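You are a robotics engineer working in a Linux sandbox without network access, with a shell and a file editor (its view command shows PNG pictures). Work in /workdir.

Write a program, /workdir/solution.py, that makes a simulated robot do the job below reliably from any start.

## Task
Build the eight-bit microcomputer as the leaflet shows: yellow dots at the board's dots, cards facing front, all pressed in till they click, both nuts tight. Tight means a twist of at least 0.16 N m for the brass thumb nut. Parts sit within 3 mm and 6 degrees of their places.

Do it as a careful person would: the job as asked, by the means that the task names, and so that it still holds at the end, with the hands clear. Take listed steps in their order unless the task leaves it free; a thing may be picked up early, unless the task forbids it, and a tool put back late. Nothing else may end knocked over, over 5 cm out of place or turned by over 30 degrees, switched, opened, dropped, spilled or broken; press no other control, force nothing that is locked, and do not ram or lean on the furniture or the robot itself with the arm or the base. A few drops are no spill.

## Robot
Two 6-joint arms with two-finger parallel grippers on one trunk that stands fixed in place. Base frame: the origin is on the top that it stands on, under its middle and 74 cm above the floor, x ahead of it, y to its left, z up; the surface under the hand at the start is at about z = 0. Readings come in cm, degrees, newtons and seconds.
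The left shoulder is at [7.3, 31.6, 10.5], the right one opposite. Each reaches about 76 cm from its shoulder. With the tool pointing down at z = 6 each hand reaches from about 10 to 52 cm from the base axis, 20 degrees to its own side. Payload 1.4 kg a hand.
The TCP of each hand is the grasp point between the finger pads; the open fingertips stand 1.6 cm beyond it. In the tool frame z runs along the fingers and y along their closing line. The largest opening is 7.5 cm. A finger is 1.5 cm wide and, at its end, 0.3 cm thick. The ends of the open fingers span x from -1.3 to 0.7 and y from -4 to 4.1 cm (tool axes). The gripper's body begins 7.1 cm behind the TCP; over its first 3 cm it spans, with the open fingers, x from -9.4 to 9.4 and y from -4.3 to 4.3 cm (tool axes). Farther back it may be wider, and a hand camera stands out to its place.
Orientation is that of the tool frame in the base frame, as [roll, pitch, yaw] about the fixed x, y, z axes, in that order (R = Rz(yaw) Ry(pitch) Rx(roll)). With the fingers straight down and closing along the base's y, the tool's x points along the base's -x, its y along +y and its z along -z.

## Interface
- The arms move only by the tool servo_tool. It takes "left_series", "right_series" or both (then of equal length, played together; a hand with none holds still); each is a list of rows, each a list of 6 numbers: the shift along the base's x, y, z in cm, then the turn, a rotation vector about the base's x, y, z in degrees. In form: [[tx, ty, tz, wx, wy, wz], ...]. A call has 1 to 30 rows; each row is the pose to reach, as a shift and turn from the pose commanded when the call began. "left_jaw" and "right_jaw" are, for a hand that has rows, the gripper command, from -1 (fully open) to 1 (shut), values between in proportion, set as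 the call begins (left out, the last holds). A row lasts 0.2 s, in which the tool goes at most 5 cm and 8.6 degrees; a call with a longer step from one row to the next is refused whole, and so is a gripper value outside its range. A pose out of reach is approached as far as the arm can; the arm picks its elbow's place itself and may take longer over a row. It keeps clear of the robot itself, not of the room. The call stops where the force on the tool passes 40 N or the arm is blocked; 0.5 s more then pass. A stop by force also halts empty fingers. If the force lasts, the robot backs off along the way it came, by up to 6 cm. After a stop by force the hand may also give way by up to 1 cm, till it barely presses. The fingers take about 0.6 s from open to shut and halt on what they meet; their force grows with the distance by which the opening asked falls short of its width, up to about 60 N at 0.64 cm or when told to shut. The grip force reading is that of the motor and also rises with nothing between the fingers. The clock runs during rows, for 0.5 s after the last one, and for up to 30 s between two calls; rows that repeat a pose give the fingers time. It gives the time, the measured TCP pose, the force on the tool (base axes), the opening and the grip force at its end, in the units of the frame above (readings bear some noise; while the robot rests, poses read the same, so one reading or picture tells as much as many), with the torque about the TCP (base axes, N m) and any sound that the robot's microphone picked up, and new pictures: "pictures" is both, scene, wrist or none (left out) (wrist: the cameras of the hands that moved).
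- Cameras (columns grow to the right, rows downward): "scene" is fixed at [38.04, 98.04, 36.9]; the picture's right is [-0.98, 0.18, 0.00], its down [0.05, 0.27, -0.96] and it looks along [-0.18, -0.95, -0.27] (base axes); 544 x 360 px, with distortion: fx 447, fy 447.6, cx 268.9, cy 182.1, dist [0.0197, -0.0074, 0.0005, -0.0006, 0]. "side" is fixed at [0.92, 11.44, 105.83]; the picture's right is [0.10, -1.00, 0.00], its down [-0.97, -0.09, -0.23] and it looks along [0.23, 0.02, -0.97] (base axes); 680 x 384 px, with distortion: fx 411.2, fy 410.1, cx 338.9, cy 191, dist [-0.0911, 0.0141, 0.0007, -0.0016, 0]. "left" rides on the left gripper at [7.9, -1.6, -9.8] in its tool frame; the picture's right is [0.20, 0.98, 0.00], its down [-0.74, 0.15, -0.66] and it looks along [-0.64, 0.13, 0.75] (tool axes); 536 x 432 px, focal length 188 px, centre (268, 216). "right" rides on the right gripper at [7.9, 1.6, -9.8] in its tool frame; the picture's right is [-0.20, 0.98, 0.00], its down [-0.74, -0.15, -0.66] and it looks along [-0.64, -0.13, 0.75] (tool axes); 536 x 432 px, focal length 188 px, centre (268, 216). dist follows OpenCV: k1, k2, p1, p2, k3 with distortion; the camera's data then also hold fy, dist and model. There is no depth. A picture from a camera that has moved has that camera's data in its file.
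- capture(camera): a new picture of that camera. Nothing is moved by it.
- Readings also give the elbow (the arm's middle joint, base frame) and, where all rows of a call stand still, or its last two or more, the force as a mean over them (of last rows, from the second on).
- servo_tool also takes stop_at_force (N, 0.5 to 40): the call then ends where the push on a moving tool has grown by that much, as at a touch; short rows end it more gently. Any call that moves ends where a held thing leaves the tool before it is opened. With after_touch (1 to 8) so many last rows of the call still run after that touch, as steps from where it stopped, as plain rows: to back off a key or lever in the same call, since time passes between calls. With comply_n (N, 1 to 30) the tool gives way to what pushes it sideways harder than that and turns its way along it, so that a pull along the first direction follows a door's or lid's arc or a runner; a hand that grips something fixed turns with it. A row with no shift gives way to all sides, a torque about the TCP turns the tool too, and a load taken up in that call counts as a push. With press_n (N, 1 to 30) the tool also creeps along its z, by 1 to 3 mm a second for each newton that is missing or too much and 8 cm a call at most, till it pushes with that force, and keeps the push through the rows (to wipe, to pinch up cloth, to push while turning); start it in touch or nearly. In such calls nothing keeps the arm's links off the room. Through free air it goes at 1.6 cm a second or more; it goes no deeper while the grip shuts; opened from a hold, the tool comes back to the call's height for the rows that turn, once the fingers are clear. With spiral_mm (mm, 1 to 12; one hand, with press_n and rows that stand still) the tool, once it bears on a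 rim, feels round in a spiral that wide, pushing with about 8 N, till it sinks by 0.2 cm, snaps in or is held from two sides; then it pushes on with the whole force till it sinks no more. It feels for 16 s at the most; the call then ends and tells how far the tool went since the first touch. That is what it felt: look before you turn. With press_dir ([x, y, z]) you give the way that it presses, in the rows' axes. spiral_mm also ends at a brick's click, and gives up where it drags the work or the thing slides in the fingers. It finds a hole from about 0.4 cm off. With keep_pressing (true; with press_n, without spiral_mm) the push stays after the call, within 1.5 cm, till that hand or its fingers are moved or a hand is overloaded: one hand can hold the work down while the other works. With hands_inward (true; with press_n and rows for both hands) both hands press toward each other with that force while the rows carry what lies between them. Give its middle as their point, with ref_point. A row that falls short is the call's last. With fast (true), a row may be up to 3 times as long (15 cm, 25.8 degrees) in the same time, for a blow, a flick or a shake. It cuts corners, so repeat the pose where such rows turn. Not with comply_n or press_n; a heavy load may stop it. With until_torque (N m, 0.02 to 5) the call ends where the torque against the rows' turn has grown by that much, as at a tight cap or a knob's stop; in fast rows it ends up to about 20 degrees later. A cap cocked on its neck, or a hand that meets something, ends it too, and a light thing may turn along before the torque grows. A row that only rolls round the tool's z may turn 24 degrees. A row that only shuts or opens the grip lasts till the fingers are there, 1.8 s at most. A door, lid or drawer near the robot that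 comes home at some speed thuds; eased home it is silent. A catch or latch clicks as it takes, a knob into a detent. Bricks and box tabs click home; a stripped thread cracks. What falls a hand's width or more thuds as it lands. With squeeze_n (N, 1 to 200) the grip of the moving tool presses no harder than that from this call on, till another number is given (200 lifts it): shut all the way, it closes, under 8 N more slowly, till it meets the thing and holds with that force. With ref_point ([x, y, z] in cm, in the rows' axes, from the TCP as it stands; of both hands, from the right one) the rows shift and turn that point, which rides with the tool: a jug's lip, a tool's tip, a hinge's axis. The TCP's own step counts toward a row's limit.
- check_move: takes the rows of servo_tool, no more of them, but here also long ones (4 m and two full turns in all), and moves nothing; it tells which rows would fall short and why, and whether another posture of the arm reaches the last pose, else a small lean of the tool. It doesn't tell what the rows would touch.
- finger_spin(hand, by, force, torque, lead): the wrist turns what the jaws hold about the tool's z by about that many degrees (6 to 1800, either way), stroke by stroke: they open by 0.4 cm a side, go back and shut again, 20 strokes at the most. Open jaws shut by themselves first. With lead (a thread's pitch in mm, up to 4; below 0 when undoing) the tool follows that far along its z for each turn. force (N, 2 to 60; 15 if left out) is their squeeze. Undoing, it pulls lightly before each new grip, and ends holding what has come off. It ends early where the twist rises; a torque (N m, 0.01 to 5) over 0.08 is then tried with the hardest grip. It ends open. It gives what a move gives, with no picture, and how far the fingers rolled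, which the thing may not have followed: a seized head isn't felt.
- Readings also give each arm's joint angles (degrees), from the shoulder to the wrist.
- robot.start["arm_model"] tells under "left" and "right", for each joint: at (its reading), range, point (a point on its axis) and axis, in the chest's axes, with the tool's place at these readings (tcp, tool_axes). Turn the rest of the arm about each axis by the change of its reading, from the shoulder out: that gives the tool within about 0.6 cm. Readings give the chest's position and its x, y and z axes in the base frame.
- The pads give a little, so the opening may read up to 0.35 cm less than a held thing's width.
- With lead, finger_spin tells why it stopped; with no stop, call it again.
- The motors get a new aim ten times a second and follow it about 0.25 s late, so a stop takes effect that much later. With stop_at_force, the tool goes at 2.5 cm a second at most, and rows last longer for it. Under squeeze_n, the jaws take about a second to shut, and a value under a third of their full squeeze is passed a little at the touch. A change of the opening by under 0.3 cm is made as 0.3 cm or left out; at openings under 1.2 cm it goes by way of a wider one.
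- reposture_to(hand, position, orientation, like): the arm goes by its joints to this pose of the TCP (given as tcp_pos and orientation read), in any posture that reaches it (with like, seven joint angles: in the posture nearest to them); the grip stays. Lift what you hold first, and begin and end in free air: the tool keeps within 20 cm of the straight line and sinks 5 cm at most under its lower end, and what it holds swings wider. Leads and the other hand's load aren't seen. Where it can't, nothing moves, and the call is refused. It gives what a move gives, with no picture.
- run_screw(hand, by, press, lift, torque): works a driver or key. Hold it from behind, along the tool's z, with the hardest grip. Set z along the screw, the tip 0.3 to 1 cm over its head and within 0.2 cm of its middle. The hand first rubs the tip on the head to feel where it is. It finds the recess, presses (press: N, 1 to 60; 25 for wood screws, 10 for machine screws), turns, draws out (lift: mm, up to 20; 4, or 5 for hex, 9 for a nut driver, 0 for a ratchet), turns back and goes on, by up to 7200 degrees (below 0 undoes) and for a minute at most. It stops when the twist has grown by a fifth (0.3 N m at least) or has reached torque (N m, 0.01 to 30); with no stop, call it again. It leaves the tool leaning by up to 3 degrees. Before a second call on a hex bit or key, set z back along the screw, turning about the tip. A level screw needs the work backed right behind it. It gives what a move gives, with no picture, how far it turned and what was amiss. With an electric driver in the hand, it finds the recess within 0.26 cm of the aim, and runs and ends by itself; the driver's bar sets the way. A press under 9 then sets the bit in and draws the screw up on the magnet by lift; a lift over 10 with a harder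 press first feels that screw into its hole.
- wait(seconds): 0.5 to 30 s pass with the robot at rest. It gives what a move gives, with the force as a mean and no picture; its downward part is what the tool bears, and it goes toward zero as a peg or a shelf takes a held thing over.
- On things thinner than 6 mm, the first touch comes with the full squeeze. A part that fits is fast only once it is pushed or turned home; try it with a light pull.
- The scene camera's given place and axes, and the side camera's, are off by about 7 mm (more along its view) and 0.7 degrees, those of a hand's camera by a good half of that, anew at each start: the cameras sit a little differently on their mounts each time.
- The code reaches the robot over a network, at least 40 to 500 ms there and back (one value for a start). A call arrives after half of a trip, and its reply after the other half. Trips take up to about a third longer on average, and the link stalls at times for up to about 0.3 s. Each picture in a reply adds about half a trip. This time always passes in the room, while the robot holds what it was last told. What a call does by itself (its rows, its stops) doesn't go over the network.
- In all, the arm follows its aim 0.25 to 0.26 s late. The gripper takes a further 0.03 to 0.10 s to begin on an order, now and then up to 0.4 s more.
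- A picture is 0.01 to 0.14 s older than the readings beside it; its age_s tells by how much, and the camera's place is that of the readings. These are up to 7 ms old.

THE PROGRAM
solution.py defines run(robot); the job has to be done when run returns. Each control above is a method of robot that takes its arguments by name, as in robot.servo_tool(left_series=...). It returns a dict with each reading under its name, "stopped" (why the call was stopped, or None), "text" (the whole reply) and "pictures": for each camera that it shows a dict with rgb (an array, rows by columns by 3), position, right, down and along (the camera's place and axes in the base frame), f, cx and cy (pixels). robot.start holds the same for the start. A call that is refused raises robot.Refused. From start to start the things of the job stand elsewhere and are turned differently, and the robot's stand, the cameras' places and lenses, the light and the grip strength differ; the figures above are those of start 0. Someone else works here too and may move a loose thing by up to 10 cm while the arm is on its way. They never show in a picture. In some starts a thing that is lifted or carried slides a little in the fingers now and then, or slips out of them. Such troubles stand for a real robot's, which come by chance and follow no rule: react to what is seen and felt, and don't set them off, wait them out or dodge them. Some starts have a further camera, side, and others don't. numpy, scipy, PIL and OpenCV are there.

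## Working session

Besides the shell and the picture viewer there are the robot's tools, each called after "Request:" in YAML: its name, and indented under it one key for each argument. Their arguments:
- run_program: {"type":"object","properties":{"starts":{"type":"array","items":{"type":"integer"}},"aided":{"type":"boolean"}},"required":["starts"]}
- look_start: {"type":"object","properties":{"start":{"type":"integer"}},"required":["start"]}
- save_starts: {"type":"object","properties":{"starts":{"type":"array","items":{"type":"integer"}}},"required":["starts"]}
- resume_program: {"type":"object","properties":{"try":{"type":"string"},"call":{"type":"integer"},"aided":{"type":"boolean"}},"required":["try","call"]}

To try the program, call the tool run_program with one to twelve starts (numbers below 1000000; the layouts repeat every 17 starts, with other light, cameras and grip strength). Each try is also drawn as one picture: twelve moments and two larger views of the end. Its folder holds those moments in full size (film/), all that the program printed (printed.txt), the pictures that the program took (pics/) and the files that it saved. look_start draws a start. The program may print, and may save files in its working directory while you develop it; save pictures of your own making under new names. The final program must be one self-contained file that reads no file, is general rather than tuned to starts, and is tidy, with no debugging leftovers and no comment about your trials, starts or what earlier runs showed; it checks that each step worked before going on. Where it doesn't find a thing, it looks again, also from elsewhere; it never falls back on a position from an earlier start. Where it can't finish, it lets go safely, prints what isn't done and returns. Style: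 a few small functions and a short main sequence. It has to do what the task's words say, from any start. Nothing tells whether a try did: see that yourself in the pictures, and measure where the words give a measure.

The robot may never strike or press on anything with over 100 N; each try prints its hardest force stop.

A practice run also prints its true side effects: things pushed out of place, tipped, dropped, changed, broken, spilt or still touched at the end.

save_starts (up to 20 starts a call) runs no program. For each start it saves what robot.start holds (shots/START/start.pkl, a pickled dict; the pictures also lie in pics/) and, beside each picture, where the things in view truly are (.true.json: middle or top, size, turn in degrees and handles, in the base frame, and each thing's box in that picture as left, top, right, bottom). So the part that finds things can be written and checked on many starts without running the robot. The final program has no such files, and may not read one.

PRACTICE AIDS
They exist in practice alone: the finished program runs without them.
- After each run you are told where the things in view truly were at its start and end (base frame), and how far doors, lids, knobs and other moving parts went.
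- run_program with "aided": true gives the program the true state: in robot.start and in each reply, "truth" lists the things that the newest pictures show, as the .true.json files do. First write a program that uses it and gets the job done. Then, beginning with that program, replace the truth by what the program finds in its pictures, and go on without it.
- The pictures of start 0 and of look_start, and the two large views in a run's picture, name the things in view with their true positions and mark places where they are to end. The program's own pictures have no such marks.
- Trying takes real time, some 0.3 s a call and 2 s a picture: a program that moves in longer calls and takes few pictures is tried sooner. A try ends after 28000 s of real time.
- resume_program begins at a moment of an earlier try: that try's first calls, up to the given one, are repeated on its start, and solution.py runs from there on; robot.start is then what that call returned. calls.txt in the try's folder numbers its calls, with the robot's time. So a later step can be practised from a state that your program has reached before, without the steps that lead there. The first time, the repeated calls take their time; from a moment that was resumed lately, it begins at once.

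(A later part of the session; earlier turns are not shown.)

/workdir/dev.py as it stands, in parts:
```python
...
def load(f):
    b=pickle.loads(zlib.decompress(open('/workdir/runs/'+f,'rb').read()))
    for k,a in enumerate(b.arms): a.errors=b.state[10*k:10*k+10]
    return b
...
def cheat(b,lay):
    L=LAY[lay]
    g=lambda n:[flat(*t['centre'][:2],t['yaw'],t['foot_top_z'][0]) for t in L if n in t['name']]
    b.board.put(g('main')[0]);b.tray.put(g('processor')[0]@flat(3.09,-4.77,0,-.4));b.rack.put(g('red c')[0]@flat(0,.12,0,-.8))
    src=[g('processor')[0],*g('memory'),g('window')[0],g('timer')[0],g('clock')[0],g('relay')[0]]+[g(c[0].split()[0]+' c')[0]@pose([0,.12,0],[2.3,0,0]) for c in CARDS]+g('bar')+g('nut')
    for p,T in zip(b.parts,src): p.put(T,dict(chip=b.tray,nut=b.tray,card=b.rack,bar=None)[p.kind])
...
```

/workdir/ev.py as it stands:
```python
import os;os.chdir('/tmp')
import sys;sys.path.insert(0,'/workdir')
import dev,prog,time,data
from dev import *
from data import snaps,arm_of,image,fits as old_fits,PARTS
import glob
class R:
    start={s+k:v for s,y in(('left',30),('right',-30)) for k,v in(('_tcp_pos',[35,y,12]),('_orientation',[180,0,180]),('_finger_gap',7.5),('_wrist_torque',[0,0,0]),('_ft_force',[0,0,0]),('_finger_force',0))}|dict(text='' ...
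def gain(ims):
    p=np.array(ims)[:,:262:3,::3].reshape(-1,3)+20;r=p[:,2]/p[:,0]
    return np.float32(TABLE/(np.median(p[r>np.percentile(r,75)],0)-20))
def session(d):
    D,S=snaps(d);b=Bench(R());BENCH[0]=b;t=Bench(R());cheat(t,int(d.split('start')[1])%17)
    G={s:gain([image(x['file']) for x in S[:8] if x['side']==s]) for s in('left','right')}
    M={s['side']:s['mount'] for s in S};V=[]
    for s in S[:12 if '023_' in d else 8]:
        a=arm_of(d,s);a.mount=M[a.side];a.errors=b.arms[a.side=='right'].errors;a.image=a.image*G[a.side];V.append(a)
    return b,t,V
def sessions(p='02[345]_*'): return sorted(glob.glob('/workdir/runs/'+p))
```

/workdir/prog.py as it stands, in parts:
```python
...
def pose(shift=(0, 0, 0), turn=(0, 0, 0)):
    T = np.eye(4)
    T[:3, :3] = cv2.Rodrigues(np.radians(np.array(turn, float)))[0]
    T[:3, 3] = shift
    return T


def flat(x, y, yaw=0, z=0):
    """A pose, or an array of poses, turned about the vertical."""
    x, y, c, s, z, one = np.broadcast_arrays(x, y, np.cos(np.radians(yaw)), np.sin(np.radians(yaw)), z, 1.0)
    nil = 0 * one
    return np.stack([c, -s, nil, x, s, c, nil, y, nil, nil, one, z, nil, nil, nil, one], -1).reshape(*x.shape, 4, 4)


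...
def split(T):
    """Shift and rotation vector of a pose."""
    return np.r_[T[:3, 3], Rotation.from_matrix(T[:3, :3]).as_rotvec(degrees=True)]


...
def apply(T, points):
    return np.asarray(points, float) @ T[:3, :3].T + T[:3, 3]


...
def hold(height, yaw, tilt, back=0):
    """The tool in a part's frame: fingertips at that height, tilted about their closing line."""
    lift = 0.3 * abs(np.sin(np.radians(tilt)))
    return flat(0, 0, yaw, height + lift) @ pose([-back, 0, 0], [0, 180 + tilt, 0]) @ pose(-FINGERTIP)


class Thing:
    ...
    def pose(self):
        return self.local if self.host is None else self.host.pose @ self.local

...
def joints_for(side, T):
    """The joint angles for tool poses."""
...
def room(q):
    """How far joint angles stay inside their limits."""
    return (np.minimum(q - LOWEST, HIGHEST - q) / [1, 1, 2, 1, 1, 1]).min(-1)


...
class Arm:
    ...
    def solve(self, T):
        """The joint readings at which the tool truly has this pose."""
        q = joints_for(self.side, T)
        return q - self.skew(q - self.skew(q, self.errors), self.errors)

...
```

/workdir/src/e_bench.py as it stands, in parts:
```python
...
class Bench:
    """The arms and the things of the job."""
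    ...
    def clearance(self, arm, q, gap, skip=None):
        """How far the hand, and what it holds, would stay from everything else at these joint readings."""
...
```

```bash
cd /workdir && cat > t6.py <<'E'
from ev import *
for lay,k in ((5,11),(12,12),(14,12),(16,3),(6,4)):
    b=Bench(R());cheat(b,lay);print(lay,'board',split(b.board.pose)[[0,1,5]],'tray',split(b.tray.pose)[[0,1,5]])
    for p in b.parts[:k]: p.put(b.board.pose@p.seat,b.board)
    p=b.parts[k]
    print(p.name,split(p.pose)[[0,1,5]])
    for a in b.arms:
        for yaw in p.yaws:
            for tilt in range(-45,46,10):
                g=hold(p.height,yaw,tilt)
                r1=min(room(joints_for(a.side,up(z)@p.pose@g)) for z in(0,2.5));r2,sp=max((min(room(joints_for(a.side,up(z)@b.board.pose@p.seat@flat(0,0,sp)@g)) for z in (0,p.depth+1.5)),sp) for sp in p.turns)
                if r1>0 or (r2>3 and abs(tilt)<20):
                    c=lambda T:b.clearance(a,a.solve(up(.3)@T@g),p.width+1.2,p)
                    print('  ',a.side,yaw,tilt,'room %.0f %.0f clear %.1f %.1f'%(r1,r2,c(p.pose),c(b.board.pose@p.seat@flat(0,0,sp))),joints_for(a.side,p.pose@g).round())
E
python t6.py
```

```text
5 board [ 23.   14.2 -88. ] tray [ 29.23 -10.59 -90.  ]
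black card [  24.11   44.36 -107.98]
   left 0 -15 room -32 17 clear 4.4 -1.0 [ 41.  -5. 120.  77. 100. 150.]
   left 0 -5 room -26 15 clear 4.5 -0.1 [ 36. -14. 128.  69.  95. 144.]
   left 0 5 room -20 12 clear 2.7 0.7 [ 30. -22. 135.  62.  88. 138.]
   left 0 15 room -13 8 clear 1.2 0.7 [ 23. -29. 142.  55.  80. 131.]
   left 0 35 room 1 -1 clear -0.9 0.6 [  5. -36. 155.  44.  59. 117.]
   left 0 45 room 7 -5 clear -1.6 0.6 [ -3. -34. 160.  38.  47. 110.]
   left 180 -45 room 13 -40 clear 1.3 0.7 [ 20. -37. 148.  35.  58. -43.]
   left 180 -35 room 17 -34 clear 1.5 0.7 [ 28. -30. 142.  40.  68. -39.]
   left 180 -25 room 20 -26 clear 1.9 0.7 [ 35. -22. 135.  46.  77. -35.]
   left 180 -15 room 24 -16 clear 2.7 0.7 [ 40. -14. 128.  52.  84. -32.]
   left 180 -5 room 23 -5 clear 3.9 0.7 [ 44.  -5. 121.  59.  90. -28.]
   left 180 5 room 16 8 clear 4.5 -0.1 [ 47.   4. 113.  66.  94. -25.]
   left 180 15 room 9 10 clear 4.4 -1.0 [ 49.  13. 106.  74.  98. -22.]
   left 180 25 room 1 10 clear 4.4 -1.1 [ 51.  22.  99.  82. 101. -18.]
12 board [ 37.3  -5.2 -79. ] tray [ 28.87 -33.64 -93.  ]
bar [  15.6   21.1 -177. ]
   left 90 -45 room 8 34 clear -4.9 0.5 [  5. -40. 159.  63. 135.  93.]
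   left 90 -35 room 9 27 clear -4.4 0.6 [-13. -46. 158.  57. 124.  71.]
   left 90 -25 room 10 18 clear -3.2 0.6 [-29. -43. 155.  54. 111.  55.]
   left 90 -15 room 12 9 clear -3.2 0.7 [-42. -35. 152.  53. 101.  44.]
   left 90 -5 room 14 -1 clear -3.1 0.7 [-50. -25. 147.  53.  93.  37.]
   left 90 5 room 16 0 clear -3.1 0.8 [-56. -14. 143.  56.  87.  30.]
   left 90 15 room 19 4 clear -2.5 0.7 [-61.  -3. 137.  59.  83.  26.]
   left 90 25 room 18 7 clear -1.3 0.6 [-64.   8. 132.  64.  80.  21.]
   left 90 35 room 14 9 clear -0.5 0.6 [-66.  18. 126.  69.  78.  18.]
   left 90 45 room 9 10 clear -2.7 0.5 [-67.  28. 121.  74.  76.  14.]
   left -90 -15 room -20 9 clear -2.6 0.7 [ -44.  -25.  147.   69.   80. -138.]
   left -90 5 room 8 0 clear -3.1 0.8 [ -17.  -41.  156.   63.   95. -110.]
   left -90 15 room 8 4 clear -3.6 0.7 [  1. -41. 159.  62. 105. -92.]
   left -90 25 room 7 7 clear -4.7 0.6 [ 18. -34. 161.  60. 114. -74.]
   left -90 35 room 6 9 clear -4.5 0.6 [ 31. -21. 162.  57. 121. -57.]
   left -90 45 room 7 10 clear -4.6 0.5 [ 39.  -4. 161.  54. 125. -44.]
   right 90 -15 room -49 12 clear -3.9 0.7 [ 79.  73.  14. 108.  93. 167.]
   right -90 -45 room 37 34 clear -2.6 0.5 [ 76.  30. 101.   5.  78. -12.]
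   right -90 -35 room 31 33 clear -0.4 0.6 [ 77.  35.  87.  24.  81. -13.]
   right -90 -25 room 21 26 clear -1.4 0.6 [ 78.  44.  68.  43.  84. -13.]
   right -90 -15 room 4 12 clear -2.6 0.7 [ 79.  59.  40.  67.  86. -13.]
14 board [ 34.    1.2 101. ] tray [ 31.27 -26.34 -93.  ]
bar [  8.8  12.2 -19. ]
   left 90 15 room -12 9 clear -3.7 0.7 [ -58.  -39.  158.   51.  102. -130.]
   left 90 35 room 3 14 clear -5.4 0.6 [ -31.  -42.  169.   45.  124. -104.]
   left 90 45 room 1 16 clear -5.5 0.5 [-18. -30. 172.  39. 135. -88.]
   left -90 -45 room 6 25 clear -3.7 0.5 [-55. -50. 164.  35. 125.  44.]
   left -90 -35 room 8 18 clear -3.6 0.6 [-66. -42. 158.  36. 113.  37.]
   left -90 -25 room 11 9 clear -3.1 0.6 [-74. -32. 152.  39. 104.  32.]
   left -90 -15 room 15 -1 clear -2.3 0.7 [-80. -22. 145.  43.  97.  28.]
   left -90 -5 room 18 -10 clear -1.0 0.7 [-85. -11. 139.  48.  92.  24.]
   left -90 5 room 22 1 clear -1.6 0.8 [-88.  -1. 131.  54.  88.  21.]
   left -90 15 room 21 9 clear -3.6 0.7 [-90.   9. 124.  61.  85.  18.]
   left -90 25 room 15 12 clear -4.6 0.6 [-92.  19. 117.  68.  83.  15.]
   left -90 35 room 8 14 clear -5.4 0.6 [-93.  29. 110.  75.  81.  13.]
   left -90 45 room 1 16 clear -5.0 0.5 [-94.  38. 103.  82.  80.  11.]
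   right 90 -45 room 24 28 clear -5.1 0.5 [ 91.  11. 127.  -2. 104.  14.]
   right 90 -35 room 30 33 clear -5.4 0.6 [ 89.  16. 115.  15. 100.  15.]
   right 90 -25 room 36 31 clear -4.5 0.6 [ 88.  23. 102.  31.  97.  15.]
   right 90 -15 room 31 19 clear -3.9 0.7 [86. 31. 88. 46. 94. 15.]
   right 90 -5 room 20 6 clear -2.4 0.7 [85. 42. 71. 62. 91. 14.]
   right 90 5 room 1 -10 clear -2.1 0.8 [84. 55. 49. 81. 89. 13.]
   right -90 -15 room -47 19 clear -2.3 0.7 [  86.   42.   71.   82.   86. -165.]
   right -90 -5 room -46 6 clear -1.0 0.7 [  87.   32.   87.   66.   89. -164.]
16 board [23.1 -5.9 -8. ] tray [ 26.44 -29.35 -83.  ]
window chip [ 16.5 -27.  -83. ]
   left -90 -15 room -8 28 clear -2.7 0.5 [-79.  74.  14.  94. 105.  94.]
   left -90 -5 room -7 17 clear -3.7 0.5 [-82.  74.  14.  93.  95.  91.]
   right 90 -45 room 4 15 clear -7.4 -1.0 [ 66. -84. 163.  74. 127.  50.]
   right 90 -35 room 7 19 clear -7.5 0.5 [ 30. -76. 162.  62. 103.  19.]
   right 90 -25 room 8 23 clear -7.1 0.5 [ 20. -60. 158.  57.  96.  12.]
   right 90 -15 room 11 28 clear -7.3 0.5 [ 16. -44. 154.  56.  92.   9.]
   right 90 -5 room 13 31 clear -5.9 0.5 [ 14. -30. 149.  56.  91.   7.]
   right 90 5 room 16 22 clear -4.3 0.5 [ 13. -17. 143.  59.  89.   6.]
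   right 90 15 room 19 12 clear -2.9 0.5 [ 12.  -5. 138.  62.  89.   5.]
   right 90 25 room 15 2 clear -1.9 0.5 [ 11.   7. 132.  66.  88.   4.]
   right 90 35 room 11 -8 clear 0.0 0.5 [ 11.  17. 126.  71.  88.   3.]
   right 90 45 room 6 -18 clear -2.2 -1.1 [ 11.  28. 121.  76.  87.   3.]
6 board [ 25.3  15.7 180. ] tray [ 28.75 -10.78 -77.  ]
timer [ 29.5 -14.4 -77. ]
   left 90 -45 room 14 9 clear -2.1 -2.7 [-73.  53.  55.  68.  45. -85.]
   left 90 -35 room 12 11 clear 0.1 -1.8 [-70.  53.  52.  70.  55. -81.]
   left 90 -25 room 8 13 clear 0.7 -1.8 [-66.  55.  47.  74.  65. -78.]
   left 90 -15 room 0 15 clear 0.8 -1.8 [-63.  59.  38.  79.  75. -75.]
   left 90 -5 room -8 18 clear 0.9 -1.4 [-59.  68.  21.  89.  85. -72.]
   left 90 5 room -10 21 clear 0.5 -0.6 [-56.  73.  14.  95.  95. -69.]
   left 90 15 room -12 20 clear 0.1 0.5 [-53.  75.  14.  98. 104. -65.]
   left -90 5 room 5 -4 clear 0.9 -1.5 [-69.  55.  47.  77.  85.  98.]
   left -90 15 room 10 9 clear 0.8 -3.0 [-72.  54.  53.  72.  75.  95.]
   left -90 25 room 14 9 clear 0.7 -3.3 [-76.  54.  56.  69.  65.  91.]
   left -90 35 room 16 7 clear 0.0 -3.2 [-78.  56.  58.  67.  55.  88.]
   left -90 45 room 17 6 clear -2.2 -3.5 [-81.  59.  58.  66.  45.  85.]
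   right 90 -45 room 10 -55 clear -2.1 -3.4 [ 44. -21. 154.   6. 111.  23.]
   right 90 -35 room 15 -53 clear 0.1 -0.9 [ 40. -14. 145.  18. 105.  23.]
   right 90 -25 room 20 -51 clear 0.7 -1.8 [ 37.  -7. 135.  28. 100.  22.]
   right 90 -15 room 25 -50 clear 0.8 -1.8 [ 34.   2. 125.  39.  95.  20.]
   right 90 -5 room 30 -49 clear 0.9 -1.4 [ 32.  11. 115.  49.  92.  19.]
   right 90 5 room 23 -48 clear 0.9 -0.6 [ 30.  20. 105.  60.  89.  17.]
   right 90 15 room 13 -47 clear 0.8 0.5 [29. 30. 95. 70. 86. 15.]
   right 90 25 room 2 -47 clear 0.7 0.5 [28. 39. 84. 81. 84. 13.]
   right -90 -15 room -42 16 clear 0.8 0.4 [  33.   11.  115.   68.   85. -160.]
```

```bash
cd /workdir && cat > t7.py <<'E'
from ev import *
import re
out=pickle.load(open('/workdir/runs/026_start0/body.pkl','rb'))
print(out[5][4][:600]);print(out[20][4][:600])
E
python t7.py; grep -n "body.pkl" *.py | head
```

```text
left hand would fall short: row 16, 17, 18, 19, 20, 21, 22 (row 16: the arm would meet the robot's body; short by 0.6 cm and 0.0 degrees; no clear posture reaches the last pose from here)
left hand would fall short: row 8, 9, 10, 11, 12, 13, 14, 15, 16, 17, 18, 19, 20 (row 8: the arm would meet the robot's body; short by 0.5 cm and 0.0 degrees; no clear posture reaches the last pose from here)
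solution.py:31:    pickle.dump(out,open('body.pkl','wb'))
t7.py:3:out=pickle.load(open('/workdir/runs/026_start0/body.pkl','rb'))
```

```bash
cd /workdir && cat > t7.py <<'E'
from ev import *
import re
out=pickle.load(open('/workdir/runs/026_start0/body.pkl','rb'))
rows=[]
for h,yaw,tilt,Ts,t in out:
    m=re.search(r'row (\d+): the arm would meet the robot.s body; short by (\S+) cm',t)
    k=int(m[1])-1 if m else None
    def dist(T,P=HAND):
        p=apply(T,P);d=np.maximum(norm(p[:,:2]-[6,30],axis=1)-8,p[:,2]-15);e=norm(p[:,:2],axis=1)-5.5
        return d.min(),e.min(),P[d.argmin()]
    post=abs(Ts[0][1,3]-8)<3 and abs(Ts[-1][1,3]-8)<3
    last=Ts[k-1] if k else Ts[-1] if k is None else None
    if last is None: continue
    d=dist(last)
    rows.append((post,h,yaw,tilt,k is not None,d[1] if post else d[0],float(m[2]) if m else 0,d[2]))
for post in (0,1):
  for h in (.8,4,9.5,14):
    for yaw in range(0,360,45):
        r=[x for x in rows if x[0]==post and x[1]==h and x[2]==yaw]
        if r and h in(.8,9.5): print(post,h,yaw,' '.join('%d:%s%.1f'%(x[3],'' if x[4] else '<',x[5]-(1-x[6] if x[4] else 0)) for x in r))
E
python t7.py
```

```text
0 0.8 0 -35:-0.5 -15:-1.0 0:-1.6 15:-2.0 35:-1.2
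0 0.8 45 -35:-4.1 -15:-3.7 0:-5.1 15:-4.4 35:<-2.8
0 0.8 90 -35:<3.0 -15:-0.5 0:-0.6 15:-0.9 35:-1.5
0 0.8 135 15:-2.6 35:-3.1
0 0.8 225 15:0.8 35:1.1
0 0.8 270 -35:<3.0 -15:-0.4 0:0.4 15:0.9 35:2.9
0 0.8 315 -35:-4.0 -15:-3.0 0:-3.3 15:-3.0 35:-1.2
0 9.5 0 -35:-1.8 -15:0.7 0:3.6 15:2.4
0 9.5 45 -35:<-2.2 -15:0.5 0:3.1 15:2.7
0 9.5 90 -35:<5.7 -15:<1.8 0:3.5 15:1.5 35:<1.7
0 9.5 135 15:0.7 35:-0.9
0 9.5 225 15:0.7 35:-1.0
0 9.5 270 -35:<5.7 -15:<1.8 0:3.3 15:1.4 35:<1.7
0 9.5 315 -35:<-2.2 -15:0.8 0:3.2 15:2.7
1 0.8 0 -25:-3.3 0:-1.8 25:-2.2
1 0.8 45 -25:<-0.3 0:<-2.7 25:-0.2
1 0.8 135 0:<-4.4
1 0.8 180 -25:<-3.5 0:<-2.6 25:<-1.8
1 0.8 225 -25:-3.0 0:-2.1 25:-3.4
1 0.8 270 -25:<-2.3 0:-1.4 25:0.3
1 0.8 315 -25:-1.5 0:-1.0 25:0.3
1 9.5 0 -25:-3.7 0:-2.8 25:<-3.0
1 9.5 45 -25:<-0.3 0:<-2.7 25:<-2.6
1 9.5 135 0:<-4.4 25:<-3.8
1 9.5 180 -25:<-3.5 0:<-2.6 25:<-1.8
1 9.5 225 -25:-3.6 0:-5.2 25:-5.5
1 9.5 270 -25:<-2.3 0:-4.1
1 9.5 315 -25:-3.9 0:-4.8 25:-4.8
```

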